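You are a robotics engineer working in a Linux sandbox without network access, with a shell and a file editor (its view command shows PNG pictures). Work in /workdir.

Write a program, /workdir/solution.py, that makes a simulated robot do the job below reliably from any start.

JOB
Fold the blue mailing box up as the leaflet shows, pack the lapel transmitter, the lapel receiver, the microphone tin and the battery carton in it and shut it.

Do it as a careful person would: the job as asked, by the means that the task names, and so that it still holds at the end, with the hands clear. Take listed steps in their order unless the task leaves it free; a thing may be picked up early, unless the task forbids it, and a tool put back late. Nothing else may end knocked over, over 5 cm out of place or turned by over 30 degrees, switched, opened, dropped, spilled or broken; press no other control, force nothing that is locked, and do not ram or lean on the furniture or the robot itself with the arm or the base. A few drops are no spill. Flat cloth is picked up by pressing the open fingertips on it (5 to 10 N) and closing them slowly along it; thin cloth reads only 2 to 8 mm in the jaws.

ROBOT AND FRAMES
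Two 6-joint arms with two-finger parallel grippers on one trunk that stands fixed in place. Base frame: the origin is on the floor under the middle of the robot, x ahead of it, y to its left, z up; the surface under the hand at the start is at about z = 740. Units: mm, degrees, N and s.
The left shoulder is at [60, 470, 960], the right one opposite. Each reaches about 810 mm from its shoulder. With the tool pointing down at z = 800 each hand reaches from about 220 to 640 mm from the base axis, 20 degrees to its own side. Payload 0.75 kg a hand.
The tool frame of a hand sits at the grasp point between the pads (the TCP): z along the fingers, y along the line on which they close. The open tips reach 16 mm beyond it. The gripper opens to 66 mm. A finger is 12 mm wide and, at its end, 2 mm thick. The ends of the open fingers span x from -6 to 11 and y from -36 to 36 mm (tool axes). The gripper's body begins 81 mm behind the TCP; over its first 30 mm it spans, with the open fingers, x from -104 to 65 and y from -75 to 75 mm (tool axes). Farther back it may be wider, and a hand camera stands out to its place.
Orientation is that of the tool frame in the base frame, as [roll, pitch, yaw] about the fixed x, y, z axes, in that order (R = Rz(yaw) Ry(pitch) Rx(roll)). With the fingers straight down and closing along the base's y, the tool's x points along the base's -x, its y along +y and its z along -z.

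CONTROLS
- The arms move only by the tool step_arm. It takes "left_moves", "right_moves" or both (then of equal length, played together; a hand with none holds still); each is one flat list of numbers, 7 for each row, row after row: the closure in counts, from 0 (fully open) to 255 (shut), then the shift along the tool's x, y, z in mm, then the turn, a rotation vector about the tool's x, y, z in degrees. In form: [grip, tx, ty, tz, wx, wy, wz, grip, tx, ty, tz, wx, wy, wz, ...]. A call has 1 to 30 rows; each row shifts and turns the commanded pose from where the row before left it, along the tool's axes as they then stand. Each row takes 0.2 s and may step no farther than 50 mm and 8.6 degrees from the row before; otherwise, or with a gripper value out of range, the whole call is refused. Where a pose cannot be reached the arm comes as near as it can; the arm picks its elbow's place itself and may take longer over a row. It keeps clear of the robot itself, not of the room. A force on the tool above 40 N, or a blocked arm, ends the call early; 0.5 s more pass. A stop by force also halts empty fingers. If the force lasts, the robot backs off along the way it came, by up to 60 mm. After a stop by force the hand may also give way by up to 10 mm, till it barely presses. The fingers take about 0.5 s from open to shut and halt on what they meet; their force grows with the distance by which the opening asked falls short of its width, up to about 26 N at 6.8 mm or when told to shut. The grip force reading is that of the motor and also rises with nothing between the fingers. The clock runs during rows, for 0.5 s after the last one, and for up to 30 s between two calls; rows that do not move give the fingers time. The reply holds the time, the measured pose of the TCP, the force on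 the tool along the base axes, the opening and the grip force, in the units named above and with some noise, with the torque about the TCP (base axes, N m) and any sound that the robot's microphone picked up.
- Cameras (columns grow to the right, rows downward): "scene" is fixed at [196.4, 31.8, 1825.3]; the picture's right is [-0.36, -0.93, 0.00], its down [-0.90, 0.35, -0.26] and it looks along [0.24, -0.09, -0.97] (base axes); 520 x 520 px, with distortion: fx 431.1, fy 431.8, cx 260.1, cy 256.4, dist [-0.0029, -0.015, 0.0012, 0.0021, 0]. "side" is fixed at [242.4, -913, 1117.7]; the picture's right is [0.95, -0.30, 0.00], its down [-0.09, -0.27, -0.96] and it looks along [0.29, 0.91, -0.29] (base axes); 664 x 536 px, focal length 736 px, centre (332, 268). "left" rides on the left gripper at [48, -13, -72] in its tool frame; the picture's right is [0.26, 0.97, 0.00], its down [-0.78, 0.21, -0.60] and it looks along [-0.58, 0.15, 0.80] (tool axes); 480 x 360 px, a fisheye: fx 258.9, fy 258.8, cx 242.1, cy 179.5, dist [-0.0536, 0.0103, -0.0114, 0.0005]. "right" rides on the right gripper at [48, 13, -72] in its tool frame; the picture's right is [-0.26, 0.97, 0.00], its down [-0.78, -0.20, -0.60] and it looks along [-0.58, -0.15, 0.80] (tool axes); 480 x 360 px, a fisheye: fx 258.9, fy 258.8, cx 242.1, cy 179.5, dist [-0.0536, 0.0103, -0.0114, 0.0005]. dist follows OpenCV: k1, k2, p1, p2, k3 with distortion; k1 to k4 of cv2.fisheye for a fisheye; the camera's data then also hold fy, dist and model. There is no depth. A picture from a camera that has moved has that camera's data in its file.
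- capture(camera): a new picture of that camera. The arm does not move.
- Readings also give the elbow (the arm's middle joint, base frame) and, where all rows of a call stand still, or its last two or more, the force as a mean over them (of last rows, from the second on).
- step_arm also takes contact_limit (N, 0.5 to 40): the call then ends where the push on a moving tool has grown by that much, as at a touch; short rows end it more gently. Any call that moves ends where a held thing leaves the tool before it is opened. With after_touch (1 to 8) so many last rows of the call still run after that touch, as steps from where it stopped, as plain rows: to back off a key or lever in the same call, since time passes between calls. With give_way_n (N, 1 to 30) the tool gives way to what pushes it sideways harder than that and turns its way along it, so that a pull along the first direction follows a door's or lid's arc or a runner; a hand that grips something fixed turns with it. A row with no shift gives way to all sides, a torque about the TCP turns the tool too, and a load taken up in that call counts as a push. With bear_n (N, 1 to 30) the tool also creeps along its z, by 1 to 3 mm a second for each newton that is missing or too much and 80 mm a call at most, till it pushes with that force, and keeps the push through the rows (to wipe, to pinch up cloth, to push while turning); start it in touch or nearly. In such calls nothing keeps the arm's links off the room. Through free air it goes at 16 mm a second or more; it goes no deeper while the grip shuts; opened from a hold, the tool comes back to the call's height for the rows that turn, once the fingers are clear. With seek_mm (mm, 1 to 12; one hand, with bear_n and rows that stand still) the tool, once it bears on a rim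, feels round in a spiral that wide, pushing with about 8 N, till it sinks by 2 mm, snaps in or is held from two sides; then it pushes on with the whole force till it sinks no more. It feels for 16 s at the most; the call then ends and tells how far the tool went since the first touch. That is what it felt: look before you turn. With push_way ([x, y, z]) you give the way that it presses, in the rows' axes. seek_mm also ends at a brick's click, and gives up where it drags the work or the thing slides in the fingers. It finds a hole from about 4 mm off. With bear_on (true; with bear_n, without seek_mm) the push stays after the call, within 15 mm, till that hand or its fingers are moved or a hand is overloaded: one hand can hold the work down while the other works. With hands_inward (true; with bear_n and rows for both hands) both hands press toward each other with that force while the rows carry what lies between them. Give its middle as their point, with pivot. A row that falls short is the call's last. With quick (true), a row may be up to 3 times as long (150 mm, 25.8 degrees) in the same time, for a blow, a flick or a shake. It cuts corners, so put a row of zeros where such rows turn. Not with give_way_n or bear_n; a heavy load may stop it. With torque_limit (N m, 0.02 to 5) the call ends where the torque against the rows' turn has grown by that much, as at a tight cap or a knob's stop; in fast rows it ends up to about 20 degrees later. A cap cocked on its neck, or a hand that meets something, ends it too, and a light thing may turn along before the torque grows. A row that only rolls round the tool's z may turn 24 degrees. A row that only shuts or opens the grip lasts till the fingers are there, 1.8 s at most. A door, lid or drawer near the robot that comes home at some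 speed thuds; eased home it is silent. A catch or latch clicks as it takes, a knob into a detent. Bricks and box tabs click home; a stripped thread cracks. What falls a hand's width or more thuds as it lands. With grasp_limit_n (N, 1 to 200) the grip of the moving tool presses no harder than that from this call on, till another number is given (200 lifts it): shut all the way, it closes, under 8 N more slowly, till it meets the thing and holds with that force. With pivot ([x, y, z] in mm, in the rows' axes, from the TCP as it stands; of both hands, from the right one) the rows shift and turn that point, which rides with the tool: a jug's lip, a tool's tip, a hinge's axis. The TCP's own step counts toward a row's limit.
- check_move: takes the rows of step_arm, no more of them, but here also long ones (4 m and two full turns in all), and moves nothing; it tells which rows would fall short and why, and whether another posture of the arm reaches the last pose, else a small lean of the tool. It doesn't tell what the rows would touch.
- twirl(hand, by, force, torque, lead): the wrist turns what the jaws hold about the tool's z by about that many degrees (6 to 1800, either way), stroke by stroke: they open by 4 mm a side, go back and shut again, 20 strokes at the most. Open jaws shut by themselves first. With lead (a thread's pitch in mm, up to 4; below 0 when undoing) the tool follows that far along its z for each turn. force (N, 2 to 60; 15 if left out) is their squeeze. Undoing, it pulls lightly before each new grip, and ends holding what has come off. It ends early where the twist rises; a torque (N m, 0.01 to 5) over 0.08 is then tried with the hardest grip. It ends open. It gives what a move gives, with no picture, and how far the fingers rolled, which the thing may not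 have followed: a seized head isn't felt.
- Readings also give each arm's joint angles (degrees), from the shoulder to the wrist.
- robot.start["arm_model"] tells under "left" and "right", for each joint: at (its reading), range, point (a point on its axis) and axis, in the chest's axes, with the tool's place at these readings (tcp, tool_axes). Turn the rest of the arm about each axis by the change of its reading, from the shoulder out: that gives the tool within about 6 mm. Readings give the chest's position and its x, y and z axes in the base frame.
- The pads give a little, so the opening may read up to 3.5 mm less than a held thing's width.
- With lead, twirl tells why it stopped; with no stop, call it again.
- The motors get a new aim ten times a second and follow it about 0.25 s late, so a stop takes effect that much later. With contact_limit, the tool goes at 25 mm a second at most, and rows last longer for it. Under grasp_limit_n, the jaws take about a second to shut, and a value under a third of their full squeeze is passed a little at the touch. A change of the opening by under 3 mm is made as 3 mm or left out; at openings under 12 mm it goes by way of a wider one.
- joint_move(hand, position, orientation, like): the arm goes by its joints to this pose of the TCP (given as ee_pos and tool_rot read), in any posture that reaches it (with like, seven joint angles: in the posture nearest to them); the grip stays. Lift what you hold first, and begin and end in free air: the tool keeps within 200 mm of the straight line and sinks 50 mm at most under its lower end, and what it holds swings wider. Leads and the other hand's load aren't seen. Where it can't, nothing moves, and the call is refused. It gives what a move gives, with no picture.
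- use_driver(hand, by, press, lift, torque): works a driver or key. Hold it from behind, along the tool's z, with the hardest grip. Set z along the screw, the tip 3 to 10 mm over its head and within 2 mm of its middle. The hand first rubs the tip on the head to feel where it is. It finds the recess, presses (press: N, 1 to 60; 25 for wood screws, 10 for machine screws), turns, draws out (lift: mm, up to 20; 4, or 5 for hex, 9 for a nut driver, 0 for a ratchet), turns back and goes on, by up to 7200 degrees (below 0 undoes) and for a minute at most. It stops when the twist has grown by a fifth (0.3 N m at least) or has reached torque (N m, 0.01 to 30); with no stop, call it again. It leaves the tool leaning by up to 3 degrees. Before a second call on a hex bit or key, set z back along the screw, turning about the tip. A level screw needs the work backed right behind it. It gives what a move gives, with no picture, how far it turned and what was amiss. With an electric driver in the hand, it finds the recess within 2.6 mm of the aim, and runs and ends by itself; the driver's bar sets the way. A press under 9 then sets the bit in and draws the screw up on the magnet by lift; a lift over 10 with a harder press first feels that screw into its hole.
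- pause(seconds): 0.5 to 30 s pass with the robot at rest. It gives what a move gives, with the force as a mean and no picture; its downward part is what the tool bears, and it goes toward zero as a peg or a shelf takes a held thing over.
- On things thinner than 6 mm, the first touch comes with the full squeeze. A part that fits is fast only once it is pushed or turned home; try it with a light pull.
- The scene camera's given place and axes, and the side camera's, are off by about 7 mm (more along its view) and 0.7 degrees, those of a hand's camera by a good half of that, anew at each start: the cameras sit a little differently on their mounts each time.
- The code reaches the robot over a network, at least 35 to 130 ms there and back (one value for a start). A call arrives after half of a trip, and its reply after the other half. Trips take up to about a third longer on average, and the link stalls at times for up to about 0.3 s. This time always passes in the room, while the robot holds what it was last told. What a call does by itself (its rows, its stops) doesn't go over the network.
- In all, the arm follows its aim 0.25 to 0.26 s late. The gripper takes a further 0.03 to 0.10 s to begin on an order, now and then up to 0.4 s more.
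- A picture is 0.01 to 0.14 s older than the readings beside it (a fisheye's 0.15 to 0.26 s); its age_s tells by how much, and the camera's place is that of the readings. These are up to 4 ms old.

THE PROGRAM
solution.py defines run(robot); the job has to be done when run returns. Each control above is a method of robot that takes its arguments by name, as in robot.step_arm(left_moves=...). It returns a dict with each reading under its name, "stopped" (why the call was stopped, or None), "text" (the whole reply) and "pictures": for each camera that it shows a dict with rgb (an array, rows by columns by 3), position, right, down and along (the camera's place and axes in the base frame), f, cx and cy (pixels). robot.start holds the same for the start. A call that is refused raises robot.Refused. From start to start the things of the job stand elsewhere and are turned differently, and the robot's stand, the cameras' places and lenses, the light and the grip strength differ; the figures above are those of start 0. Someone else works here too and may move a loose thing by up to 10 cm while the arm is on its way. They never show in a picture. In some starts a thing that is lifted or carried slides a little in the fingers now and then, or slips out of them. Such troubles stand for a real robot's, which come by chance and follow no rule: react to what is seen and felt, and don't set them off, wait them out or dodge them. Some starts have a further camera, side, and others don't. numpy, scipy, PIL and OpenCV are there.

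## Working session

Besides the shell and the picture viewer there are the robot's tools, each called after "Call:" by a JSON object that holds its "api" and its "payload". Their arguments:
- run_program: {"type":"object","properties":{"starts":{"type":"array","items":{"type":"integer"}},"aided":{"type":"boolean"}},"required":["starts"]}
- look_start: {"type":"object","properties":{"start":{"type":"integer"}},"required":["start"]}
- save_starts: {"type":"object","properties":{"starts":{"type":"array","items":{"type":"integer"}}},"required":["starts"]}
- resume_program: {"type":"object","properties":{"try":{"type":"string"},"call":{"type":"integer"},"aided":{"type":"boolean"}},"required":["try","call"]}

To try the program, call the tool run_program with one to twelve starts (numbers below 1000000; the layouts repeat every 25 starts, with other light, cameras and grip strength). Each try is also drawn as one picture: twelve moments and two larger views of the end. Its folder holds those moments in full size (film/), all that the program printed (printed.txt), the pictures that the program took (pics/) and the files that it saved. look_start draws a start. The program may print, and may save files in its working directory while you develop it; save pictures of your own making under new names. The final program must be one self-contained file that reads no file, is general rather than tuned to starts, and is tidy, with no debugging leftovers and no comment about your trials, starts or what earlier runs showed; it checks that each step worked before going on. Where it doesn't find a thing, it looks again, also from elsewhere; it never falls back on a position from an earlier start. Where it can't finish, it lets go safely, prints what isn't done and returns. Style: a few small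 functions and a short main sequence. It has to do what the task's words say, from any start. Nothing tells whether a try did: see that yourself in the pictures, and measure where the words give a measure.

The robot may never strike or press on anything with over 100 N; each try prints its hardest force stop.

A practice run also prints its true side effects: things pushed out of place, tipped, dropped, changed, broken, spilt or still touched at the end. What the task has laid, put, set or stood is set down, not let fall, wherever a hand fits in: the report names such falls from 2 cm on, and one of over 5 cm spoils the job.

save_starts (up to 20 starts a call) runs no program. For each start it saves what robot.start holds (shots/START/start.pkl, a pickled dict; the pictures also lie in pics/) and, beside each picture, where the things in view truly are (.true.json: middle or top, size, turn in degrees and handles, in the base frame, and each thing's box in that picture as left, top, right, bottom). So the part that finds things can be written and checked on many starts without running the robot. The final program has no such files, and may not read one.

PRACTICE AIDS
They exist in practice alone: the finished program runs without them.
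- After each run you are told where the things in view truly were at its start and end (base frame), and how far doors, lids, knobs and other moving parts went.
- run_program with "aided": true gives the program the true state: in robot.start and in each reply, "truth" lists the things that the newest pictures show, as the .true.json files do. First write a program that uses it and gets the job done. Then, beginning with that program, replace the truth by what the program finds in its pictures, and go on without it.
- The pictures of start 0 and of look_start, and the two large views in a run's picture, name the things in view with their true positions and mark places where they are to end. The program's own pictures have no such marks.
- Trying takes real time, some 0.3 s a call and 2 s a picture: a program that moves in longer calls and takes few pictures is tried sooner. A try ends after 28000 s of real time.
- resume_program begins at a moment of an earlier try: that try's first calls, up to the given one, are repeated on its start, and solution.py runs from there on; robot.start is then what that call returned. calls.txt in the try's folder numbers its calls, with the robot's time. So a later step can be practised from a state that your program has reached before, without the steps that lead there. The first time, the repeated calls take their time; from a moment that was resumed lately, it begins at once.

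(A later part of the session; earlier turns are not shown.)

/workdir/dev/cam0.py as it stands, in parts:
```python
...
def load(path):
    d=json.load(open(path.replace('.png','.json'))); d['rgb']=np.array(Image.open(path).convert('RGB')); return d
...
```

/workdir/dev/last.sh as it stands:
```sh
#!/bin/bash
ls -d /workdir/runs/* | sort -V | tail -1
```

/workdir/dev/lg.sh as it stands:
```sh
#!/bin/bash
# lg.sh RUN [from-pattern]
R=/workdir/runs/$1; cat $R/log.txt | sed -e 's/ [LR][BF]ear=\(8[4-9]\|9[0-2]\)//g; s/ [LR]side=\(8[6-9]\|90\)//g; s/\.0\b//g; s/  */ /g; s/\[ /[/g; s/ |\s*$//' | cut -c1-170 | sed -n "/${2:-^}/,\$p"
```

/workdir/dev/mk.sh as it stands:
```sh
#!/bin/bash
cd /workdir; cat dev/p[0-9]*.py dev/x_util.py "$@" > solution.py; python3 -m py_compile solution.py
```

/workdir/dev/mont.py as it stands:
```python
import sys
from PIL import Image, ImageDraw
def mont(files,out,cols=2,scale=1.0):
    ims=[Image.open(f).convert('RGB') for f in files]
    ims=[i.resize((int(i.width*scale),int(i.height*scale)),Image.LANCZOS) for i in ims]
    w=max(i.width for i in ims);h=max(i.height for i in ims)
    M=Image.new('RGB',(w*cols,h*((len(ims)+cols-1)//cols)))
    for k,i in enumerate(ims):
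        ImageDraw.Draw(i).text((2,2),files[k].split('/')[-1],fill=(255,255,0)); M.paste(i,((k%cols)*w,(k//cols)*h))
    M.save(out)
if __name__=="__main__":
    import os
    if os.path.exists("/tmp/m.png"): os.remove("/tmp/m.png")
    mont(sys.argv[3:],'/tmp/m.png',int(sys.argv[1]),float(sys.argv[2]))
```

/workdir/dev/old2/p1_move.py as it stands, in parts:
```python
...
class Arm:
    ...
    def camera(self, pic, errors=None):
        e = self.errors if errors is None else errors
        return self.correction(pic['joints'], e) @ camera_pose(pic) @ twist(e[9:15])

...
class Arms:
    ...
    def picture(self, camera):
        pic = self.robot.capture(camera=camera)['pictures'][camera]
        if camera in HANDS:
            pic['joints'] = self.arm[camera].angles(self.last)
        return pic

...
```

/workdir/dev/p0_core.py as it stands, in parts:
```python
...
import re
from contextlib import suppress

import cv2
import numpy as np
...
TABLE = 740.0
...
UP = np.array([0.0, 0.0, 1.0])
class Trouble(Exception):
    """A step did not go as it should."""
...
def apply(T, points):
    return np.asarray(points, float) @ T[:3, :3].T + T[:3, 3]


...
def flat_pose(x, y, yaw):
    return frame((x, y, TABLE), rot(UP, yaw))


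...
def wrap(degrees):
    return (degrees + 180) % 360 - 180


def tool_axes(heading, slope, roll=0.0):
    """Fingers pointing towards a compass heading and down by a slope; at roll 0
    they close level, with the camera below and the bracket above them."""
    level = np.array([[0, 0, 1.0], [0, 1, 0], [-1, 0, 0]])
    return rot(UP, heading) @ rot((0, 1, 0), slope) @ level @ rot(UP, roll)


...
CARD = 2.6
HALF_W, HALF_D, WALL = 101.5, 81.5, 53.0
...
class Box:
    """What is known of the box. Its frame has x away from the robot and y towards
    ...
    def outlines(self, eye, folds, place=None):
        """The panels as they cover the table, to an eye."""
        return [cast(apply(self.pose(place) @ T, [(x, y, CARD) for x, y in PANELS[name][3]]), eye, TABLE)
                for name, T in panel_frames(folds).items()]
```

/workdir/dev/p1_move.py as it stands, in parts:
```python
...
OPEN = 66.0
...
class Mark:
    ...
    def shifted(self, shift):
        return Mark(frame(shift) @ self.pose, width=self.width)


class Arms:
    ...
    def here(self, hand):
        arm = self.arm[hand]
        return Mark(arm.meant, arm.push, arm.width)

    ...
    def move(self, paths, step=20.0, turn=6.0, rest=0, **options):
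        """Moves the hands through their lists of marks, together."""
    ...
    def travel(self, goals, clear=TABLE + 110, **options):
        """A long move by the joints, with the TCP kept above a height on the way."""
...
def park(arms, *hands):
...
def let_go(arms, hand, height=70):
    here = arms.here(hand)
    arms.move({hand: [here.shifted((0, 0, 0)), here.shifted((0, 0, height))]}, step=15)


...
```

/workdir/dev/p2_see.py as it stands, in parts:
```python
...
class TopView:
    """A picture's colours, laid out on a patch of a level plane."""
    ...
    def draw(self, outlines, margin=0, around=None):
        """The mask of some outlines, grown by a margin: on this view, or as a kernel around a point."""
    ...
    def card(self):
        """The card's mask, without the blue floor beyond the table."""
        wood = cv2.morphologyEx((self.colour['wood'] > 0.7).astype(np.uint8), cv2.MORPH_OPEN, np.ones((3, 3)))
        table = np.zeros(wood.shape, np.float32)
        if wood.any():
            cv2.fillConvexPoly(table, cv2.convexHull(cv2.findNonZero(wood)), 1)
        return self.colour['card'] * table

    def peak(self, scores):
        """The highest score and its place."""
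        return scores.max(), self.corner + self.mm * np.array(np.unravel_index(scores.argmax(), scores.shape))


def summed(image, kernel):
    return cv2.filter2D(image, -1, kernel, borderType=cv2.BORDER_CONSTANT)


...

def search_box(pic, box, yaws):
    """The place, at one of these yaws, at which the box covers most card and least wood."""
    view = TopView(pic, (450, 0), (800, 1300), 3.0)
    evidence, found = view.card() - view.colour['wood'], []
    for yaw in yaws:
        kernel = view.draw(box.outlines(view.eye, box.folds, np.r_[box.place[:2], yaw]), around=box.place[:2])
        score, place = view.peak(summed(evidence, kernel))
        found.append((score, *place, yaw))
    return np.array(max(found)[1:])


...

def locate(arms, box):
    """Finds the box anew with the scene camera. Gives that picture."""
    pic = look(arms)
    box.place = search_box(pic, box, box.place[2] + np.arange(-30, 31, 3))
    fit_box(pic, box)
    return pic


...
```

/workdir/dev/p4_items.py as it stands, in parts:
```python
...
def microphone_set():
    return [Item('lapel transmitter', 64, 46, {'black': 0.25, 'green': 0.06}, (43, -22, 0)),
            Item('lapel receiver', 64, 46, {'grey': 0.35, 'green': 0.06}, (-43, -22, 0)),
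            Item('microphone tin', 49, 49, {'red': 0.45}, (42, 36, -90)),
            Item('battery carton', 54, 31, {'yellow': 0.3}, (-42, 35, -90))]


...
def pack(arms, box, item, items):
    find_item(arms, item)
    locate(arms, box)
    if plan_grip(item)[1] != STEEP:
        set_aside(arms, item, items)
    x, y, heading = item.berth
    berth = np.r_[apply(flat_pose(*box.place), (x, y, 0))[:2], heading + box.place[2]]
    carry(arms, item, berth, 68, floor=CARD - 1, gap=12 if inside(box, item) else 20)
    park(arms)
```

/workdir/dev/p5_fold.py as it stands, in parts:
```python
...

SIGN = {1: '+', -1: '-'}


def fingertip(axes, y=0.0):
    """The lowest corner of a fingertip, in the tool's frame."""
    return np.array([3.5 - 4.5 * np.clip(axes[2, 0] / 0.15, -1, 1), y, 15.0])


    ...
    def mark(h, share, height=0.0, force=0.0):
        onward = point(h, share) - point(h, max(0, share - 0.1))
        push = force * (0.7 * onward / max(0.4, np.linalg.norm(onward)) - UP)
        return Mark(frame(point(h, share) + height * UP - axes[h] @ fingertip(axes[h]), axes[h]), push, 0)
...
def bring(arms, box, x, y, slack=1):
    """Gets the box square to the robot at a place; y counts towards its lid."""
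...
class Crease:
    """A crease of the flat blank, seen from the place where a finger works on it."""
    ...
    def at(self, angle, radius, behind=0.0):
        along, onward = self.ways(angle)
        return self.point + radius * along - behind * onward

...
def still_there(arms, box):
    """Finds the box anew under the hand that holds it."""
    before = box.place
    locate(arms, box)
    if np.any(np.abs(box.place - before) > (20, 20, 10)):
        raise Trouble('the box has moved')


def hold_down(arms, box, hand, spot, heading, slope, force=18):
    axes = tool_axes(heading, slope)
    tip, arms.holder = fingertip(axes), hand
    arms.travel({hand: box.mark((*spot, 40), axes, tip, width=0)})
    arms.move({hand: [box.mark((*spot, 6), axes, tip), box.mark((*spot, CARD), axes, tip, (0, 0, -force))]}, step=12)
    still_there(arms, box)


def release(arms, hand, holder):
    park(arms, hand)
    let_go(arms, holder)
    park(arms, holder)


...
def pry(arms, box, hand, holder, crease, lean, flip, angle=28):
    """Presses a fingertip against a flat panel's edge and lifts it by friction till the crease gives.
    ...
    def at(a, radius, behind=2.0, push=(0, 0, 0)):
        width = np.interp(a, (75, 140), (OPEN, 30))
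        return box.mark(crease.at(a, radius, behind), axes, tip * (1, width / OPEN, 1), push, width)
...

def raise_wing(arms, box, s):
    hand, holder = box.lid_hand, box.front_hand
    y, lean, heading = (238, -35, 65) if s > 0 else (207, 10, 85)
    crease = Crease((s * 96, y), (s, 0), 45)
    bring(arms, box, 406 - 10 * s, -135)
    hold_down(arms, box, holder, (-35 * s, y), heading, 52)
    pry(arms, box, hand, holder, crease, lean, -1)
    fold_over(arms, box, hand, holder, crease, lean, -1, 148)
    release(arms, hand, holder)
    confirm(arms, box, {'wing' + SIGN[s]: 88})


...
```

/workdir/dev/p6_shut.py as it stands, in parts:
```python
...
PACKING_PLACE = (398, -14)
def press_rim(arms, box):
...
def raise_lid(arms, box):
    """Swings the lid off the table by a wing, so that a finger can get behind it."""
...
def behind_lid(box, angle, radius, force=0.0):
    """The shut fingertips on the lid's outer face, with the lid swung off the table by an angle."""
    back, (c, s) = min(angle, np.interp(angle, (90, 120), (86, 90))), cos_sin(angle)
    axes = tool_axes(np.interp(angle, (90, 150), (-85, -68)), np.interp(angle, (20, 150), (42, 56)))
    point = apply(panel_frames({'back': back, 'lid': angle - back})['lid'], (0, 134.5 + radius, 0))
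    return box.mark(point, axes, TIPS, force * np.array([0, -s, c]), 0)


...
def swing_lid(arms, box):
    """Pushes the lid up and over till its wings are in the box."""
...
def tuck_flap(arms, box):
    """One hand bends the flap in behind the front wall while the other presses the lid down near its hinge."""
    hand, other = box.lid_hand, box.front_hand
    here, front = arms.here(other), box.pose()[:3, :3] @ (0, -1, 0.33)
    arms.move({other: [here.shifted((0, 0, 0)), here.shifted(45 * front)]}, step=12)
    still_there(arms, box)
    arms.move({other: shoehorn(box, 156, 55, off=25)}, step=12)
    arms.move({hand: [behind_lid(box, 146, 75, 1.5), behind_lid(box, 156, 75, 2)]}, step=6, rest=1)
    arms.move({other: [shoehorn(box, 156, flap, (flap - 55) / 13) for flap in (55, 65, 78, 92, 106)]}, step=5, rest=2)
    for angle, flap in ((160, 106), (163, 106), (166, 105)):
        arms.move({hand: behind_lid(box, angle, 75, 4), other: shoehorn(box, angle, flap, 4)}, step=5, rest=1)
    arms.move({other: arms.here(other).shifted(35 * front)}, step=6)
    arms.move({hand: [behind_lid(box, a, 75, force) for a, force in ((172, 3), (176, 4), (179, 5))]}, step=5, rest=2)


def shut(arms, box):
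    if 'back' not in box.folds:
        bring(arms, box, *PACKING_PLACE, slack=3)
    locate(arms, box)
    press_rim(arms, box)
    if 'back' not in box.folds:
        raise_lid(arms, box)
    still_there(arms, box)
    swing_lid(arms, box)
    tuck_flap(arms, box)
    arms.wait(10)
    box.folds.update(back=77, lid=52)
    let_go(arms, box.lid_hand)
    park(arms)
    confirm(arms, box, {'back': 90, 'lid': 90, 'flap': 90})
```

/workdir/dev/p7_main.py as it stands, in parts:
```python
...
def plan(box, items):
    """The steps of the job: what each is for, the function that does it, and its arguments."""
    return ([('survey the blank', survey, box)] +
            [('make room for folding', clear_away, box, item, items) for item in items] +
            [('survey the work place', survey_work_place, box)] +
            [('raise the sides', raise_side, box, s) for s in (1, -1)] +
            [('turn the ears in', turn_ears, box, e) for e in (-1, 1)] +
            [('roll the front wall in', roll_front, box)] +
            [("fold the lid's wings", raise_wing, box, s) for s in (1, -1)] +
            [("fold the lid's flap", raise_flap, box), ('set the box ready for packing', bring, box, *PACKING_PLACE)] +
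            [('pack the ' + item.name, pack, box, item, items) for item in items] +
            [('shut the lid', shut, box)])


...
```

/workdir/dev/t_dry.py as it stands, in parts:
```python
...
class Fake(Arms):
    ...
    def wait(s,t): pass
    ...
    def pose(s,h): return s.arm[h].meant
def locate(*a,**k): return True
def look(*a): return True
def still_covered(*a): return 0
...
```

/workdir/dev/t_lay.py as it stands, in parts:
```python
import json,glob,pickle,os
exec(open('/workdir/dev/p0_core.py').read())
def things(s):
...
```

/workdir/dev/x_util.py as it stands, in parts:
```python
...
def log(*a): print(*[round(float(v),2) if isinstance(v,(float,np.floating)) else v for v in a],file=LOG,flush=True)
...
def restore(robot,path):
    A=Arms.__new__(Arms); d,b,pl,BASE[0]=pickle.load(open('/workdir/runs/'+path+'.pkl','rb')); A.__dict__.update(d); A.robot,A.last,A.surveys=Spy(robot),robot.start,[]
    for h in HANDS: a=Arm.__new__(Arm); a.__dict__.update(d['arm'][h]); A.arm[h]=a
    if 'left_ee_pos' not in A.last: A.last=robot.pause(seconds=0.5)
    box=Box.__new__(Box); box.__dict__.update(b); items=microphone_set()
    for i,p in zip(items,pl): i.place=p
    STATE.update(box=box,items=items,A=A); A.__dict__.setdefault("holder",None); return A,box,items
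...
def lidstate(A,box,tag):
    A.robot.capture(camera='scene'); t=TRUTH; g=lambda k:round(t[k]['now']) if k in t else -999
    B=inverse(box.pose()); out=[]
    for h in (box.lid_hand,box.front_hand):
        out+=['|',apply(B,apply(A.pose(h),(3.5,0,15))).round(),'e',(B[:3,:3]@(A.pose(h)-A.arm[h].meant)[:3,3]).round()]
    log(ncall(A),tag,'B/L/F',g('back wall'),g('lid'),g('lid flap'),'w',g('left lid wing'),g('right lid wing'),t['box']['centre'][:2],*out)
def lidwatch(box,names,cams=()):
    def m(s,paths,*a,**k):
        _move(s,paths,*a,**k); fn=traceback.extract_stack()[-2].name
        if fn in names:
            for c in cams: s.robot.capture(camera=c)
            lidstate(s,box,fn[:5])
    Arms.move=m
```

```bash
cd /workdir; dev/lg.sh $(basename $(dev/last.sh))
```

```text
413 raised B/L/F -999 -2 -999 w -999 90 [404, 16] | [-96. 177. 120.] e [0. 1. -1.] | [-3. -74. 57.] e [-3. -1. -2.]
416 up B/L/F 84 8 62 w 88 90 [412, 22] | [-1. 87. 115.] e [-1. 1. 1.] | [2. -81. 57.] e [2. -7. -2.]
419 back B/L/F -999 -999 62 w -999 -999 [412, 22] | [-1. 360. 50.] e [-1. -1. 1.] | [2. -80. 57.] e [2. -6. -2.]
421 10s B/L/F -999 -999 62 w -999 -999 [412, 21] | [-1. 360. 51.] e [-1. -0. 2.] | [2. -80. 57.] e [2. -6. -2.]
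424 flat B/L/F 0 0 63 w 88 90 [412, 21] | [-2. 221. 4.] e [-4. 4. 0.] | [2. -80. 57.] e [2. -6. -2.]
427 free B/L/F 2 0 -999 w -999 -999 [412, 21] | [-0. 149. 125.] e [-2. 1. -0.] | [2. -80. 57.] e [2. -6. -2.]
429 10s B/L/F 2 0 -999 w -999 -999 [412, 21] | [0. 147. 125.] e [-1. 0. 0.] | [2. -79. 57.] e [2. -6. -2.]
431 flat B/L/F 0 0 63 w 88 90 [412, 20] | [-3. 220. 4.] e [-4. 2. 0.] | [2. -79. 57.] e [2. -6. -2.]
434 free B/L/F 0 0 -999 w -999 -999 [412, 20] | [-1. 148. 125.] e [-3. 1. 0.] | [2. -80. 56.] e [2. -6. -3.]
436 10s B/L/F 0 0 -999 w -999 -999 [412, 20] | [-1. 147. 126.] e [-2. -0. 1.] | [2. -79. 56.] e [2. -6. -3.]
438 flat B/L/F 0 0 63 w 88 90 [412, 20] | [-2. 221. 4.] e [-4. 3. 0.] | [2. -79. 56.] e [2. -6. -3.]
441 free B/L/F 0 0 -999 w -999 -999 [412, 20] | [-1. 148. 125.] e [-3. 1. -0.] | [2. -79. 56.] e [2. -6. -3.]
443 10s B/L/F 0 0 -999 w -999 -999 [412, 19] | [-1. 147. 125.] e [-2. -0. 0.] | [2. -79. 56.] e [2. -5. -3.]
```

```bash
cd /workdir; cp -r dev/p*.py /tmp/ 2>/dev/null; python3 - <<'EOF'
import re
s=open('dev/p6_shut.py').read()
s=s.replace('''    arms.move({hand: [behind_lid(box, a, 75, force) for a, force in ((172, 3), (176, 4), (179, 5))]}, step=5, rest=2)
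''','''    arms.move({hand: [behind_lid(box, a, 75, force) for a, force in ((172, 3), (176, 5), (179, 7))]}, step=5, rest=2)


def press_lid(arms, box):
    """Presses the lid home near its front, and keeps it there while the creases settle."""
    hand, home = box.lid_hand, behind_lid(box, 180, 125)
    park(arms, box.front_hand)
    arms.move({hand: [arms.here(hand).shifted(20 * UP), home.shifted(25 * UP), home.shifted(8 * UP), behind_lid(box, 180, 125, 9)]}, step=8)
    arms.wait(10)
    if (arms.pose(hand) - home.pose)[2, 3] > 5:
        raise Trouble('the lid does not go down')
    let_go(arms, hand)
''')
s=s.replace('''    arms.wait(10)
    box.folds.update(back=77, lid=52)
    let_go(arms, box.lid_hand)
''','''    box.folds.update(back=77, lid=52)
    press_lid(arms, box)
''')
open('dev/p6_shut.py','w').write(s)
EOF
cat > dev/e2.py <<'EOF'
VERBOSE[0]=1
def run(robot):
    A,box,items=restore(robot,'072_start13/c476')
    lidwatch(box,('tuck_flap','let_go','press_lid'),())
    try: shut(A,box)
    except Trouble as e: log(e)
    A.travel({box.lid_hand:box.mark((0,170,130),tool_axes(-80,50),(0,0,0),width=OPEN)},rest=2); look(A,box.lid_hand)
    A.travel({box.lid_hand:box.mark((-130,0,130),tool_axes(-30,60),(0,0,0),width=OPEN)},rest=2); look(A,box.lid_hand)
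    park(A)
    for i in range(2):
        A.wait(30); lidstate(A,box,'later')
EOF
dev/mk.sh dev/e2.py
```

```text
(no output)
```

Call:
{"api": "resume_program", "payload": {"try": "072_start13", "call": 476, "aided": true}}

```text
start 13: the program ran to its end; ended at 1181 s after 46 calls; force stops 0; side effects: none; picture: runs/076_start13/film.png
truly, at the start (base frame, mm): blue mailing box middle [452.0, 107.0, 741.0], turned 154.0 degrees; lapel transmitter middle [563.0, -224.0, 750.0], turned 60.0 degrees; blue mailing box inside top [451.0, 105.0, 743.0], turned 154.0 degrees; lapel receiver middle [399.0, -309.0, 750.0], turned 68.0 degrees; microphone tin middle [367.0, 455.0, 749.0], turned -19.0 degrees; battery carton middle [581.0, 460.0, 748.0], turned 91.0 degrees; blue mailing box lid middle [360.0, -84.0, 741.0], turned to 0.0 degrees (shut 90.0, open 0.0); blue mailing box back wall middle [405.0, 9.0, 741.0], turned to -0.0 degrees (shut 90.0, open 0.0); blue mailing box right lid wing middle [253.0, -36.0, 741.0], turned to 0.0 degrees (shut 90.0, open 0.0); blue mailing box right back ear middle [290.0, 65.0, 741.0], turned to 0.0 degrees (shut 90.0, open 0.0); blue mailing box lid flap middle [317.0, -172.0, 741.0], turned to 0.0 degrees (shut 90.0, open 0.0); blue mailing box left lid wing middle [464.0, -137.0, 741.0], turned to 0.0 degrees (shut 90.0, open 0.0); blue mailing box left back ear middle [520.0, -46.0, 741.0], turned to 0.0 degrees (shut 90.0, open 0.0); blue mailing box right front ear middle [383.0, 259.0, 741.0], turned to -0.0 degrees (shut 90.0, open 0.0); blue mailing box right side middle [336.0, 162.0, 741.0], turned to 0.0 degrees (shut 90.0, open 0.0); blue mailing box front wall middle [499.0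, 204.0, 741.0], turned to -0.0 degrees (shut 90.0, open 0.0)
truly, at the end (base frame, mm): blue mailing box middle [410.0, 22.0, 741.0], turned -179.0 degrees; lapel transmitter middle [443.0, 4.0, 753.0], turned 94.0 degrees; blue mailing box inside top [410.0, 20.0, 743.0], turned -179.0 degrees; lapel receiver middle [359.0, 1.0, 753.0], turned 93.0 degrees; microphone tin middle [448.0, 63.0, 752.0], turned -105.0 degrees; battery carton middle [364.0, 65.0, 751.0], turned 2.0 degrees; blue mailing box right front ear middle [336.0, 99.0, 768.0], turned to 89.6 degrees (shut 90.0, open 0.0); blue mailing box wall top middle [408.0, 100.0, 795.0], turned to 89.5 degrees (shut 90.0, open 0.0); blue mailing box front wall middle [408.0, 104.0, 768.0], turned to 89.5 degrees (shut 90.0, open 0.0); blue mailing box lid flap middle [408.0, 92.0, 783.0], turned to 90.1 degrees (shut 90.0, open 0.0); blue mailing box inner wall middle [408.0, 97.0, 768.0], turned to 89.7 degrees (shut 90.0, open 0.0); blue mailing box right back ear middle [339.0, -58.0, 768.0], turned to 89.5 degrees (shut 90.0, open 0.0)
truly, parts that move: blue mailing box lid turns from 90 (shut) to 0 (open) degrees: 0 at the start, -1.6 to 88.8 on the way, 88.8 at the end; blue mailing box back wall turns from 90 (shut) to 0 (open) degrees: -0 at the start, -0 to 90.5 on the way, 87.3 at the end; blue mailing box right lid wing turns from 90 (shut) to 0 (open) degrees: 0 at the start, 0 to 90.4 on the way, 89.5 at the end; blue mailing box right back ear turns from 90 (shut) to 0 (open) degrees: 0 at the start, 0 to 90.1 on the way, 89.5 at the end; blue mailing box lid flap turns from 90 (shut) to 0 (open) degrees: 0 at the start, 0 to 105.4 on the way, 90.1 at the end; blue mailing box left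 lid wing turns from 90 (shut) to 0 (open) degrees: 0 at the start, 0 to 88 on the way, 88 at the end; blue mailing box left back ear turns from 90 (shut) to 0 (open) degrees: 0 at the start, 0 to 89.5 on the way, 89.5 at the end; blue mailing box right front ear turns from 90 (shut) to 0 (open) degrees: -0 at the start, -0 to 90.6 on the way, 89.6 at the end
```

```bash
cd /workdir; dev/lg.sh $(basename $(dev/last.sh)); ls $(dev/last.sh)/pics | grep -v scene | grep png
```

```text
 fit scene [406.2 17.6 -1.4] err [3.2 1.6 -0.7]
 fit scene [406.3 17.6 -1.4] err [3.3 1.6 -0.7]
 fit scene [407.5 15.3 -1.6] err [4.5 -0.7 -0.5]
492 tuck_ B/L/F 90 56 62 w 88 90 [408, 20] | [-2. -3. 112.] e [-2. 0. -1.] | [-2. -122. 75.] e [-1. -1. 1.]
 fit scene [411.7 19.6 -0.5] err [3.7 -0.4 -1.6]
495 tuck_ B/L/F 90 56 62 w 88 90 [408, 20] | [-6. 1. 112.] e [-1. -0. -1.] | [-0. -123. 79.] e [-0. -1. -1.]
497 tuck_ B/L/F 90 67 62 w 88 90 [408, 20] | [-3. 12. 88.] e [-3. -2. 2.] | [-0. -123. 79.] e [-0. -1. -1.]
499 tuck_ B/L/F 90 67 103 w 88 90 [408, 20] | [-3. 11. 87.] e [-3. -2. 1.] | [-1. -67. 59.] e [-1. -1. -0.]
501 tuck_ B/L/F 90 69 105 w 88 90 [408, 20] | [-3. 10. 84.] e [-3. -1. 3.] | [-1. -67. 59.] e [-1. -0. -0.]
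503 tuck_ B/L/F 89 78 105 w 88 90 [408, 20] | [-3. 9. 77.] e [-3. -1. -1.] | [-1. -67. 59.] e [-1. 0. -0.]
505 tuck_ B/L/F 88 82 103 w 88 90 [408, 20] | [-3. 9. 73.] e [-3. 0. -1.] | [-2. -68. 58.] e [-2. -0. -1.]
507 tuck_ B/L/F 88 83 94 w 88 90 [408, 20] | [-3. 9. 71.] e [-3. 0. -3.] | [-0. -103. 71.] e [-1. -0. 0.]
509 tuck_ B/L/F 90 86 94 w 88 90 [409, 21] | [-2. 5. 64.] e [-2. -1. 7.] | [-1. -103. 71.] e [-1. -1. 0.]
512 press B/L/F -999 86 94 w 88 90 [409, 21] | [-2. -48. 68.] e [-2. -4. 12.] | [-172. -440. 192.] e [-3. -1. -3.]
the lid does not go down
520 later B/L/F -999 -999 90 w -999 -999 [410, 22] | [-165. 481. 191.] e [-4. 0. -4.] | [-174. -441. 191.] e [-5. -2. -4.]
522 later B/L/F -999 -999 90 w -999 -999 [410, 22] | [-165. 481. 192.] e [-4. 0. -3.] | [-174. -441. 191.] e [-5. -2. -4.]
575_right.png
577_right.png
```

```bash
cd /workdir; dev/lg.sh 072_start13 "404 pack" | cut -c1-150; python3 dev/mont.py 2 1.5 runs/076_start13/pics/575_right.png runs/076_start13/pics/577_right.png
```

```text
> 404 pack lapel transmitter
 spot scene transmitter 0.90 [525. -440. 6.] err [3. -1. 2.]
 fit scene [406.1 17.4 -1.3] err [3.1 1.4 -0.6]
 spot right transmitter 0.93 [527. -442. 0.] err [5. -3. -4.]
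 held 45.6 18.8
 held 45.6 18.5
 spot right transmitter 0.91 [443.6 -4.6 3. ] err [7.6 -2.6 0. ]
< ok 9s [403, 16] 179 Fw=90 inw=90 Lwing=88 flap=62 Rwing=90 wtop=90
> 417 pack lapel receiver
 spot scene receiver 0.88 [386. -437. 3.] err [4. 1. -2.]
 fit scene [406.2 17.6 -1.4] err [3.2 1.6 -0.6]
 spot right receiver 0.94 [387. -439. 3.] err [5. -1. -2.]
 held 45.5 18.9
 held 45.5 19.2
 spot right receiver 0.92 [359.7 -3.4 0. ] err [7.7 -0.4 -2. ]
< ok 10s [403, 16] 179 Fw=90 inw=90 Lwing=88 flap=62 Rwing=90 wtop=90
> 430 pack microphone tin
 spot scene tin 0.97 [373. 455. -2.7] err [6. 0. 0.]
 fit scene [406. 17.8 -1.3] err [3. 1.8 -0.6]
 spot left tin 0.97 [375. 453. -3.1] err [8. -2. 0.]
 held 47.6 18.8
 held 47.6 19.8
 spot left tin 0.82 [445.8 50.8 -47.4] err [2.8 -5.2 0. ]
< ok 9s [403, 16] 179 Fw=90 inw=90 Lwing=88 flap=62 Rwing=90 wtop=90
> 443 pack battery carton
 spot scene carton 0.80 [526. 475. -6.] err [8. -1. -6.]
 fit scene [405.8 17.9 -1.3] err [2.8 1.9 -0.5]
 spot left carton 0.90 [525. 472. 0.] err [7. -4. 0.]
 held 0 16.7
TROUBLE 449 Trouble('the battery carton is not in the fingers') [403, 16] 179 Fw=90 inw=90 Lwing=88 flap=62 Rwing=90 wtop=90
> 453 pack battery carton
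 spot scene carton 0.81 [590. 488. 3.] err [8. -1. 3.]
 fit scene [405.8 17.9 -1.3] err [2.8 1.9 -0.5]
 spot left carton 0.89 [592. 486. 0.] err [10. -3. 0.]
 held 30.1 18.6
 held 30.1 18.7
 spot left carton 0.89 [527. 472. 3.] err [8. -2. 2.]
 spot left carton 0.88 [526. 472. 0.] err [7. -2. -1.]
 held 30.2 18.7
 held 30.2 18.4
 spot left carton 0.62 [362.5 45.8 90. ] err [3.5 -14.2 0. ]
< ok 15s [403, 16] 179 Fw=90 inw=90 Lwing=88 flap=62 Rwing=90 wtop=90
> 476 shut
 fit scene [405.7 18. -1.2] err [2.7 2. -0.5]
 drag [405.7 18. -1.2] -> [398. 14. 0.]
 fit scene [405.2 16.7 -1.1] err [3.2 1.7 -0.7]
 drag [405.2 16.7 -1.1] -> [398. 14. 0.]
 fit scene [405.1 16.7 -1. ] err [3.1 1.7 -0.6]
 fit scene [406.4 15.3 -1.2] err [4.4 1.3 -0.4]
 fit scene [414.3 17.6 -0.1] err [5.3 -0.4 -1.2]
 fit scene [413.1 17.9 0.4] err [3.1 2.9 -0.6]
 covered back 0.5
TROUBLE 515 Trouble('the back has not stayed folded') [410, 15] -179 Fw=90 inw=90 lid=52 flap=49 Rwing=89 wtop=89
> 519 shut
 fit scene [414.5 -14.8 0.7] err [4.5 -29.8 -0.4]
 drag [414.5 -14.8 0.7] -> [398. 14. 0.]
 fit scene [412.7 -14.9 0.7] err [4.7 -34.9 -0.4]
 drag [412.7 -14.9 0.7] -> [398. 14. 0.]
 fit scene [412.8 -20.7 0.7] err [4.8 -40.7 -0.4]
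 drag [412.8 -20.7 0.7] -> [398. 14. 0.]
 fit scene [412.8 -20.2 0.6] err [4.8 -41.2 -0.4]
 drag [412.8 -20.2 0.6] -> [398. 14. 0.]
TROUBLE 539 Trouble('the box does not slide to its place') [408, 21] -179 Fw=90 inw=91 lid=50 flap=64 Rwing=89 wtop=88
> 543 shut
 fit scene [414.7 -9.9 1.2] err [6.7 -39.9 -0.6]
 drag [414.7 -9.9 1.2] -> [398. 14. 0.]
 fit scene [404.7 10.9 1.3] err [7.7 -36.1 -0.6]
 fit scene [410.9 74.9 2.8] err [10.9 13.9 3.9]
TROUBLE 557 Trouble('the box has moved') [400, 61] 179 Bw=52 Fw=90 inw=91 wtop=88
GAVE UP the box has moved
```

View /tmp/m.png

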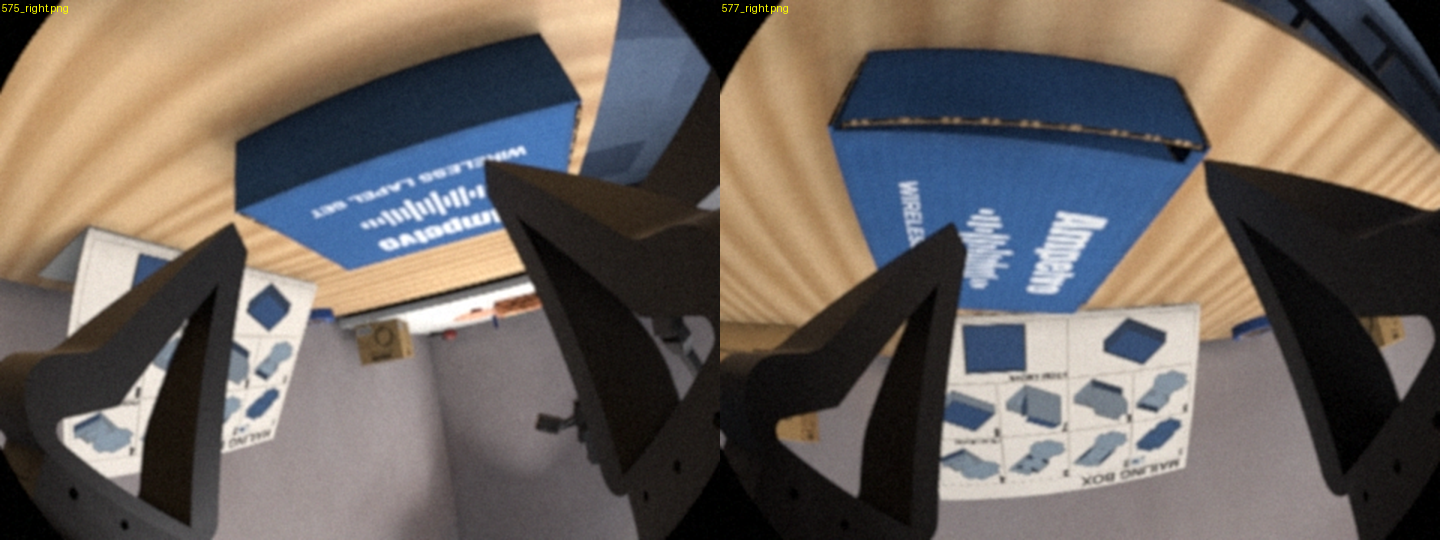

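```bash
cd /workdir; mkdir -p dev/old4; cp dev/p*.py dev/old4/; python3 - <<'EOF'
s=open('dev/p4_items.py').read()
s=s.replace("(42, 36, -90)","(42, 39, 90)").replace("(-42, 35, -90)","(-42, 40, 90)")
s=s.replace("berth = np.r_[apply(flat_pose(*box.place), (x, y, 0))[:2], heading + box.place[2]]","berth = np.r_[apply(box.pose(), (x, y, 0))[:2], heading + box.place[2]]")
open('dev/p4_items.py','w').write(s)

s=open('dev/p2_see.py').read()
s=s.replace('''def search_box(pic, box, yaws):
    """The place, at one of these yaws, at which the box covers most card and least wood."""
    view = TopView(pic, (450, 0), (800, 1300), 3.0)
    evidence, found = view.card() - view.colour['wood'], []
    for yaw in yaws:
        kernel = view.draw(box.outlines(view.eye, box.folds, np.r_[box.place[:2], yaw]), around=box.place[:2])
        score, place = view.peak(summed(evidence, kernel))
        found.append((score, *place, yaw))
    return np.array(max(found)[1:])
''','''def search_box(pic, box, yaws, states=({},)):
    """Notes the place and the folds, among these yaws and states, with which the box covers most card and least wood."""
    view = TopView(pic, (450, 0), (800, 1300), 3.0)
    evidence, found = view.card() - view.colour['wood'], []
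    for yaw, state in product(yaws, states):
        folds = {**box.folds, **state}
        kernel = view.draw(box.outlines(view.eye, folds, np.r_[box.place[:2], yaw]), around=box.place[:2])
        score, place = view.peak(summed(evidence, kernel))
        found.append((score, np.r_[place, yaw], folds))
    _, box.place, box.folds = max(found, key=lambda f: f[0])
''')
s=s.replace('''def locate(arms, box):
    """Finds the box anew with the scene camera. Gives that picture."""
    pic = look(arms)
    box.place = search_box(pic, box, box.place[2] + np.arange(-30, 31, 3))
''','''def locate(arms, box, states=({},)):
    """Finds the box anew with the scene camera. Gives that picture."""
    pic = look(arms)
    search_box(pic, box, box.place[2] + np.arange(-30, 31, 3), states)
''')
s=s.replace('''    pic = look(arms)
    x, y, yaw = search_box(pic, Box((400, 0, 0), 1), np.arange(-180, 180, 3))
    box = Box((x, y, yaw), 1) if abs(yaw) < 90 else Box((x, y, wrap(yaw + 180)), -1)
''','''    pic, box = look(arms), Box((400, 0, 0), 1)
    search_box(pic, box, np.arange(-180, 180, 3))
    if abs(box.place[2]) > 90:
        box = Box((*box.place[:2], wrap(box.place[2] + 180)), -1)
''')
open('dev/p2_see.py','w').write(s)

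s=open('dev/p0_core.py').read()
s=s.replace("from contextlib import suppress\n","from contextlib import suppress\nfrom itertools import product\n")
open('dev/p0_core.py','w').write(s)
EOF
cat dev/t_dry.py; cat dev/p6_shut.py | sed -n 1,45p
```

```text
# dry run: reach and clearances of all paths for the saved layouts
import sys,glob,os,pickle,json
os.chdir('/tmp'); exec(''.join(open(f).read() for f in sorted(glob.glob('/workdir/dev/p[0-9]*.py'))))
from scipy.spatial import cKDTree
REC=[];STEPS=[]
def things(s):
    t={}
    for f in glob.glob('/workdir/shots/%d/pics/*.true.json'%s): t.update({x['name']:x for x in json.load(open(f))['things']})
    return t
class Fake(Arms):
    def __init__(s,n):
        st=pickle.load(open('/workdir/shots/%d/start.pkl'%n,'rb')); s.last=st; s.arm={h:Arm(h,st) for h in HANDS}; s.clicks=0
        for h in HANDS:
            def spy(T,push,a=s.arm[h],f=s.arm[h].order_for):
                o=f(T,push); REC.append((a.hand,T,a.posture,a.width,o)); return o
            s.arm[h].order_for=spy
    def send(s,orders,**o):
        s.last=dict(s.last,stopped=None)
        for h in orders: s.arm[h].told=orders[h][-1][0]
        per={h:[r for r in REC if r[0]==h] for h in HANDS}; REC.clear()
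        for i in range(max(len(p) for p in per.values())):
            STEPS.append({h:(per[h][min(i,len(per[h])-1)][1:] if per[h] else (s.arm[h].meant,s.arm[h].posture,s.arm[h].width,s.arm[h].told)) for h in HANDS})
    def find_aim(s,h): s.arm[h].lost=False
    def wait(s,t): pass
    def width(s,h): return s.arm[h].width or 31
    def pose(s,h): return s.arm[h].meant
def locate(*a,**k): return True
def look(*a): return True
def still_covered(*a): return 0
def calibrate(*a): pass
def spot_item(pic,it,goal=None,*a):
    if goal is not None: it.place=np.array(goal,float)
    return True
def report(tag,always=os.environ.get('V')):
    if not STEPS: return
    hh=1e9; bad=False; out=''
    for S in STEPS[::2]:
        if np.linalg.norm(S['left'][0][:3,3]-S['right'][0][:3,3])>420: continue
        P={h:apply(S[h][0],hand_points(S[h][2]))[::2] for h in HANDS}; Bl={h:arm_balls(h,S[h][1]) for h in HANDS}
        L,R=cKDTree(P['left']),cKDTree(P['right']); hh=min(hh,L.query(P['right'])[0].min(),L.query(Bl['right'])[0].min()-35,R.query(Bl['left'])[0].min()-35)
    for h in HANDS:
        Q=np.array([S[h][1] for S in STEPS]); sp=min(joints_for(h,S[h][3])[1] for S in STEPS)
        p=np.concatenate([apply(S[h][0],BODY) for S in STEPS]); mid=np.abs(p[:,1])<300
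        plate=np.hypot(np.maximum(p[:,0]-178,0),np.maximum(p[:,2]-833,0)).min(); leaf=((610-p[mid,0])*0.8+(p[mid,2]-740)*0.6).min() if mid.any() else 999
        jump=np.abs(np.diff(Q,axis=0)).max() if len(Q)>1 else 0
        b=sp<12 or Q[:,1].max()>66 or np.abs(Q[:,3]).max()>160 or Q[:,4].max()>112 or Q[:,4].min()<-100 or np.abs(Q[:,5]).max()>165 or jump>25 or plate<12 or leaf<-25 or p[:,2].min()<760 or Q[:,2].max()>168
        if b or always: out+='\n   %-5s spare %3d q2max %3d q3max %3d q4 %4d..%4d q5 %4d..%4d q6 %4d..%4d jump %3d | body z %3d plate %3d leaflet %3d'%(h,sp,Q[:,1].max(),Q[:,2].max(),Q[:,3].min(),Q[:,3].max(),Q[:,4].min(),Q[:,4].max(),Q[:,5].min(),Q[:,5].max(),jump,p[:,2].min()-740,plate,leaf)
    if out or hh<12 or os.environ.get('V'): print(tag,'hands %d'%min(hh,999),out)
    STEPS.clear()
first,last=map(int,sys.argv[1].split(':'))
for s in map(int,sys.argv[2:]):
    t=things(s); b=t['blue mailing box']; A=Fake(s); A.surveys=[]; park(A); report('%d park'%s)
    m=1 if abs(b['yaw'])<90 else -1; box=Box((*b['centre'][:2],wrap(2*b['yaw'])/2),m); items=microphone_set()
    for it in items:
        x=t[it.name] if it.name in t else dict(centre=[400,450*(1 if it.width<40 or it.round else -1)],yaw=90); it.place=np.r_[x['centre'][:2],x['yaw']+90]
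        if it.round: it.place[2]=bearing('left',it.place)
    for st in plan(box,items)[first:last]:
        try: st[1](A,*st[2:])
        except Trouble as e: print(s,'TROUBLE',e)
        report('%d %s %s'%(s,st[1].__name__,[getattr(x,'name',x) for x in st[2:] if not isinstance(x,(Box,list))]))


# ---------------------------------------------------------------- shutting

TIPS = (3.5, 0, 15)
PACKING_PLACE = (398, -14)


def press_rim(arms, box):
    axes = tool_axes(90, 48)
    tip, hand = fingertip(axes), box.front_hand
    arms.holder = hand
    arms.travel({hand: box.mark((0, -77, 80), axes, tip, width=40)})
    arms.move({hand: [box.mark((0, -77, 59), axes, tip), box.mark((0, -77, 56), axes, tip, -4 * UP)]}, step=6, rest=1)
    arms.move({hand: box.mark((0, -77, 56), axes, tip, (0, 2, -18))}, rest=2)


def raise_lid(arms, box):
    """Swings the lid off the table by a wing, so that a finger can get behind it."""
    def on_wing(back, width, off=0.0):
        T, axes = panel_frames({'back': back})['lid'], tool_axes(-90, 59)
        return box.mark(apply(T, (-96, 195, 20) - off * axes[:, 2]), T[:3, :3] @ axes, TIPS, width=width)
    hand = box.lid_hand
    arms.travel({hand: on_wing(0, 34, 50)})
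    arms.move({hand: [on_wing(0, 34), on_wing(0, 0)]}, step=10, rest=3)
    arms.move({hand: [on_wing(a, 0) for a in range(5, 56, 5)]}, step=10, rest=5)
    arms.move({hand: [on_wing(a, 0) for a in (46, 37, 28)] + [on_wing(28, 34)] * 2 + [on_wing(28, 34, 50)]}, step=12)
    box.folds['back'] = 22


def behind_lid(box, angle, radius, force=0.0):
    """The shut fingertips on the lid's outer face, with the lid swung off the table by an angle."""
    back, (c, s) = min(angle, np.interp(angle, (90, 120), (86, 90))), cos_sin(angle)
    axes = tool_axes(np.interp(angle, (90, 150), (-85, -68)), np.interp(angle, (20, 150), (42, 56)))
    point = apply(panel_frames({'back': back, 'lid': angle - back})['lid'], (0, 134.5 + radius, 0))
    return box.mark(point, axes, TIPS, force * np.array([0, -s, c]), 0)


def shoehorn(box, angle, flap, force=0.0, off=0.0):
    """The shut fingers, with the back of one all but upright against the flap's free edge."""
    _, y, z = apply(panel_frames({'back': 90, 'lid': angle - 90, 'flap': flap})['flap'], (0, 332, 0))
    return box.mark((0, y - off, max(z - 15, 59)), tool_axes(90, 58, 90), TIPS, (0, force, 0), 0)


def swing_lid(arms, box):
```

```bash
cd /workdir; python3 - <<'EOF'
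s=open('dev/p6_shut.py').read()
old=s[s.index("def behind_lid"):s.index("def shoehorn")]
s=s.replace(old,'').replace("TIPS = (3.5, 0, 15)\n","")
s=s[:s.index("def shut(")]+'''def shut(arms, box):
    if find_lid(arms, box) == 0:
        bring(arms, box, *PACKING_PLACE, slack=3)
    press_rim(arms, box)
    if box.folds['back'] == 0:
        raise_lid(arms, box)
    still_there(arms, box)
    if box.folds['lid'] < 90:
        swing_lid(arms, box)
        tuck_flap(arms, box)
    press_lid(arms, box)
    park(arms)
    arms.wait(5)
    if find_lid(arms, box) < 180:
        raise Trouble('the lid has sprung open')
'''
open('dev/p6_shut.py','w').write(s)

s=open('dev/p5_fold.py').read()
s=s.replace("SIGN = {1: '+', -1: '-'}\n","SIGN = {1: '+', -1: '-'}\nTIPS = (3.5, 0, 15)\n")
old=old.replace("np.interp(angle, (20, 150), (42, 56))","np.interp(angle, (20, 150), (42, 56)) if slope is None else slope").replace("radius, force=0.0):","radius, force=0.0, slope=None):")
s=s.replace("def raise_wing(",'''def find_lid(arms, box):
    """Finds the box with its lid anywhere between flat and shut. Gives the angle that the lid has swung."""
    park(arms)
    locate(arms, box, [{'back': back, 'lid': lid} for back, lid in ((0, 0), (22, 0), (42, 0), (60, 20), (77, 52), (90, 90))])
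    return box.folds['back'] + box.folds['lid']


'''+old+'''def lay_lid_back(arms, box):
    axes, crease = tool_axes(-70, 75), Crease((0, HALF_D), (0, 1), 140)
    way = [box.mark(crease.at(a, crease.reach, -CARD / 2), axes, fingertip(axes), -8 * UP * (a == 0)) for a in (70, 55, 40, 25, 12, 3, 0)]
    arms.travel({box.lid_hand: way[0]}, clear=TABLE + 230)
    arms.move({box.lid_hand: way}, step=12)
    arms.wait(8)


def raise_back(arms, box):
    """Folds the back wall up with the lid. Nothing holds them yet, so they are laid back
    on the table, where the wings and the flap can be folded."""
    hand, holder = box.lid_hand, box.front_hand
    if find_lid(arms, box) == 0:
        bring(arms, box, 400, -135)
    hold_down(arms, box, holder, (0, -10), 80, 58)
    if box.folds['back'] == 0:
        pry(arms, box, hand, holder, Crease((-18, HALF_D), (0, 1), 250.5), -18, 1)
    way = ((2, 225), (3, 185), (15, 180), (30, 170), (45, 150), (60, 110), (75, 70), (92, 35))
    arms.travel({hand: behind_lid(box, 2, 260)})
    arms.move({hand: [behind_lid(box, a, r, a / 45, 38) for a, r in way]}, step=12, rest=10)
    arms.move({hand: [behind_lid(box, a, r, 0, 38) for a, r in ((70, 60), (45, 110), (25, 180), (20, 250))]}, step=15)
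    box.folds['back'] = 42
    raised = still_covered(look(arms), box, 'flap') < 0.5
    lay_lid_back(arms, box)
    release(arms, hand, holder)
    if find_lid(arms, box) > 0 or not raised:
        raise Trouble('the back wall does not follow the hand')


def raise_wing(''')
open('dev/p5_fold.py','w').write(s)

s=open('dev/p6_shut.py').read()
s=s.replace('''    arms.move({hand: [behind_lid(box, a, 75, force) for a, force in ((172, 3), (176, 5), (179, 7))]}, step=5, rest=2)
''','''    arms.move({hand: [behind_lid(box, a, 75, force) for a, force in ((172, 3), (176, 5), (179, 7))]}, step=5, rest=2)
    let_go(arms, hand, 20)
''').replace('''    arms.move({hand: [arms.here(hand).shifted(20 * UP), home.shifted(25 * UP), home.shifted(8 * UP), behind_lid(box, 180, 125, 9)]}, step=8)
''','''    arms.travel({hand: home.shifted(25 * UP)}, clear=TABLE + 95)
    arms.move({hand: [home.shifted(8 * UP), behind_lid(box, 180, 125, 9)]}, step=8)
''')
open('dev/p6_shut.py','w').write(s)

s=open('dev/p7_main.py').read()
s=s.replace("[('roll the front wall in', roll_front, box)] +","[('roll the front wall in', roll_front, box), ('fold the back wall up', raise_back, box)] +")
open('dev/p7_main.py','w').write(s)
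s=open('dev/t_dry.py').read()
s=s.replace("def locate(*a,**k): return True","def locate(a,box,states=({},)): box.folds={**states[0],**box.folds}; return True")
open('dev/t_dry.py','w').write(s)
EOF
V=1 python3 dev/t_dry.py 11:12 10 13; python3 dev/t_dry.py 12:21 10 13
```

```text
10 park hands 120 
   left  spare  94 q2max  13 q3max 138 q4    0..   0 q5   70..  91 q6    3..  51 jump   4 | body z 272 plate 179 leaflet 346
   right spare  79 q2max  17 q3max 138 q4    0..   0 q5   70..  93 q6    3..  51 jump   4 | body z 272 plate 179 leaflet 342
10 TROUBLE the back wall does not follow the hand
10 raise_back [] hands 70 
   left  spare  28 q2max  42 q3max 138 q4  -10..  95 q5   10..  78 q6 -152..  55 jump  12 | body z  11 plate 120 leaflet 152
   right spare 162 q2max  35 q3max 138 q4    0..  64 q5   22..  70 q6 -103..   3 jump   6 | body z  39 plate 131 leaflet 168
13 park hands 189 
   left  spare 139 q2max   3 q3max 138 q4    0..   0 q5   70..  86 q6    3..  31 jump   3 | body z 272 plate 179 leaflet 328
   right spare  48 q2max  32 q3max 138 q4    0..   0 q5   70..  91 q6    3..  55 jump   5 | body z 272 plate 179 leaflet 301
13 TROUBLE the back wall does not follow the hand
13 raise_back [] hands 67 
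   left  spare 127 q2max  40 q3max 138 q4    0..  64 q5   21..  70 q6 -103..   3 jump   6 | body z  39 plate 142 leaflet 111
   right spare  28 q2max  42 q3max 138 q4  -10..  95 q5   10..  78 q6 -152..  55 jump  12 | body z  11 plate  94 leaflet 152
10 TROUBLE the lid has sprung open
13 pack ['lapel transmitter'] hands 999 
   right spare   0 q2max  78 q3max 138 q4  -38..   0 q5    3..  94 q6    0..  90 jump  11 | body z  44 plate 179 leaflet  64
13 pack ['microphone tin'] hands 999 
   left  spare   3 q2max  69 q3max 138 q4    0..   6 q5   15..  82 q6  -41..   3 jump   9 | body z  71 plate 112 leaflet 130
13 TROUBLE the lid has sprung open
```

```bash
cd /workdir; python3 - <<'EOF'
import json,glob
for s in range(25):
    t={}
    for f in glob.glob('shots/%d/pics/*.true.json'%s): t.update({x['name']:x for x in json.load(open(f))['things']})
    print(s,[ (t[k]['centre'][:2]+[t[k]['yaw']] if k in t else None) for k in ('blue mailing box','lapel transmitter','lapel receiver','microphone tin','battery carton')])
EOF
```

```text
0 [[452.0, -38.0, 27.0], [674.0, -376.0, 16.0], [312.0, -278.0, 162.0], [365.0, 353.0, 36.0], [714.0, 270.0, -85.0]]
1 [[389.0, -157.0, -3.0], [559.0, -528.0, -101.0], [445.0, -467.0, 23.0], [399.0, 285.0, -160.0], [274.0, 321.0, 97.0]]
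2 [[450.0, 104.0, 3.0], [385.0, -352.0, 41.0], [537.0, -336.0, -178.0], [277.0, 434.0, 39.0], [424.0, 506.0, 158.0]]
3 [[413.0, -109.0, 7.0], [642.0, -336.0, -158.0], [407.0, -406.0, -148.0], [526.0, 289.0, 114.0], [354.0, 322.0, 98.0]]
4 [[380.0, -31.0, 20.0], [582.0, -278.0, 11.0], [617.0, -388.0, -92.0], [431.0, 357.0, 63.0], [626.0, 308.0, -44.0]]
5 [[451.0, -54.0, 17.0], [473.0, -329.0, -14.0], [628.0, -361.0, -119.0], [562.0, 298.0, 133.0], [512.0, 439.0, -14.0]]
6 [[403.0, -41.0, 12.0], [248.0, -291.0, -82.0], [442.0, -377.0, -112.0], [329.0, 447.0, 140.0], [499.0, 367.0, 66.0]]
7 [[424.0, 38.0, -9.0], [374.0, -306.0, 45.0], [544.0, -331.0, -29.0], [694.0, 319.0, -38.0], [475.0, 491.0, -116.0]]
8 [[375.0, 64.0, -34.0], [445.0, -357.0, 172.0], [345.0, -229.0, 41.0], [387.0, 585.0, 156.0], [337.0, 468.0, 150.0]]
9 [[362.0, 77.0, -12.0], [373.0, -286.0, 49.0], [541.0, -254.0, 1.0], [664.0, 331.0, -170.0], [316.0, 447.0, -45.0]]
10 [[388.0, -31.0, 1.0], [514.0, -312.0, -90.0], [383.0, -343.0, -22.0], [565.0, 422.0, -160.0], [548.0, 304.0, 34.0]]
11 [[439.0, 167.0, -174.0], [425.0, -308.0, 4.0], [280.0, -326.0, 88.0], [252.0, 352.0, -31.0], [395.0, 462.0, 70.0]]
12 [[438.0, -47.0, -15.0], [385.0, -338.0, -3.0], [473.0, -421.0, -102.0], [313.0, 323.0, -106.0], [470.0, 432.0, -41.0]]
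13 [[452.0, 107.0, 154.0], [563.0, -224.0, 60.0], [399.0, -309.0, 68.0], [367.0, 455.0, -19.0], [581.0, 460.0, 91.0]]
14 [[468.0, 45.0, -178.0], [453.0, -394.0, -91.0], [513.0, -314.0, -76.0], [589.0, 347.0, 150.0], [370.0, 361.0, 123.0]]
15 [[444.0, -81.0, 17.0], [522.0, -424.0, -85.0], [412.0, -380.0, -82.0], [267.0, 292.0, 91.0], [409.0, 385.0, -128.0]]
16 [[479.0, 66.0, 164.0], [566.0, -394.0, -9.0], [376.0, -395.0, -72.0], [324.0, 358.0, -9.0], [590.0, 309.0, 67.0]]
17 [[409.0, -120.0, 17.0], [555.0, -396.0, -116.0], [433.0, -570.0, 178.0], [521.0, 387.0, 127.0], [526.0, 282.0, 124.0]]
18 [[438.0, 66.0, -6.0], [564.0, -338.0, -118.0], [270.0, -272.0, -46.0], [294.0, 415.0, -38.0], [497.0, 513.0, -133.0]]
19 [[407.0, -72.0, -12.0], [620.0, -379.0, -99.0], [438.0, -435.0, 13.0], [329.0, 305.0, -53.0], [453.0, 354.0, -78.0]]
20 [[387.0, -3.0, -12.0], [469.0, -381.0, 83.0], [306.0, -387.0, 83.0], [625.0, 282.0, -61.0], [307.0, 420.0, 77.0]]
21 [[417.0, -71.0, -10.0], [543.0, -464.0, -22.0], [383.0, -479.0, -144.0], [646.0, 277.0, -33.0], [352.0, 304.0, 107.0]]
22 [[411.0, -75.0, 25.0], [605.0, -430.0, 44.0], [377.0, -322.0, 25.0], [400.0, 299.0, 74.0], [596.0, 369.0, -138.0]]
23 [[487.0, 7.0, -3.0], [560.0, -352.0, -130.0], [291.0, -279.0, -151.0], [354.0, 395.0, -131.0], [313.0, 298.0, -9.0]]
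24 [[420.0, -53.0, 5.0], [496.0, -461.0, -166.0], [406.0, -351.0, -98.0], [652.0, 244.0, 166.0], [534.0, 273.0, -36.0]]
```

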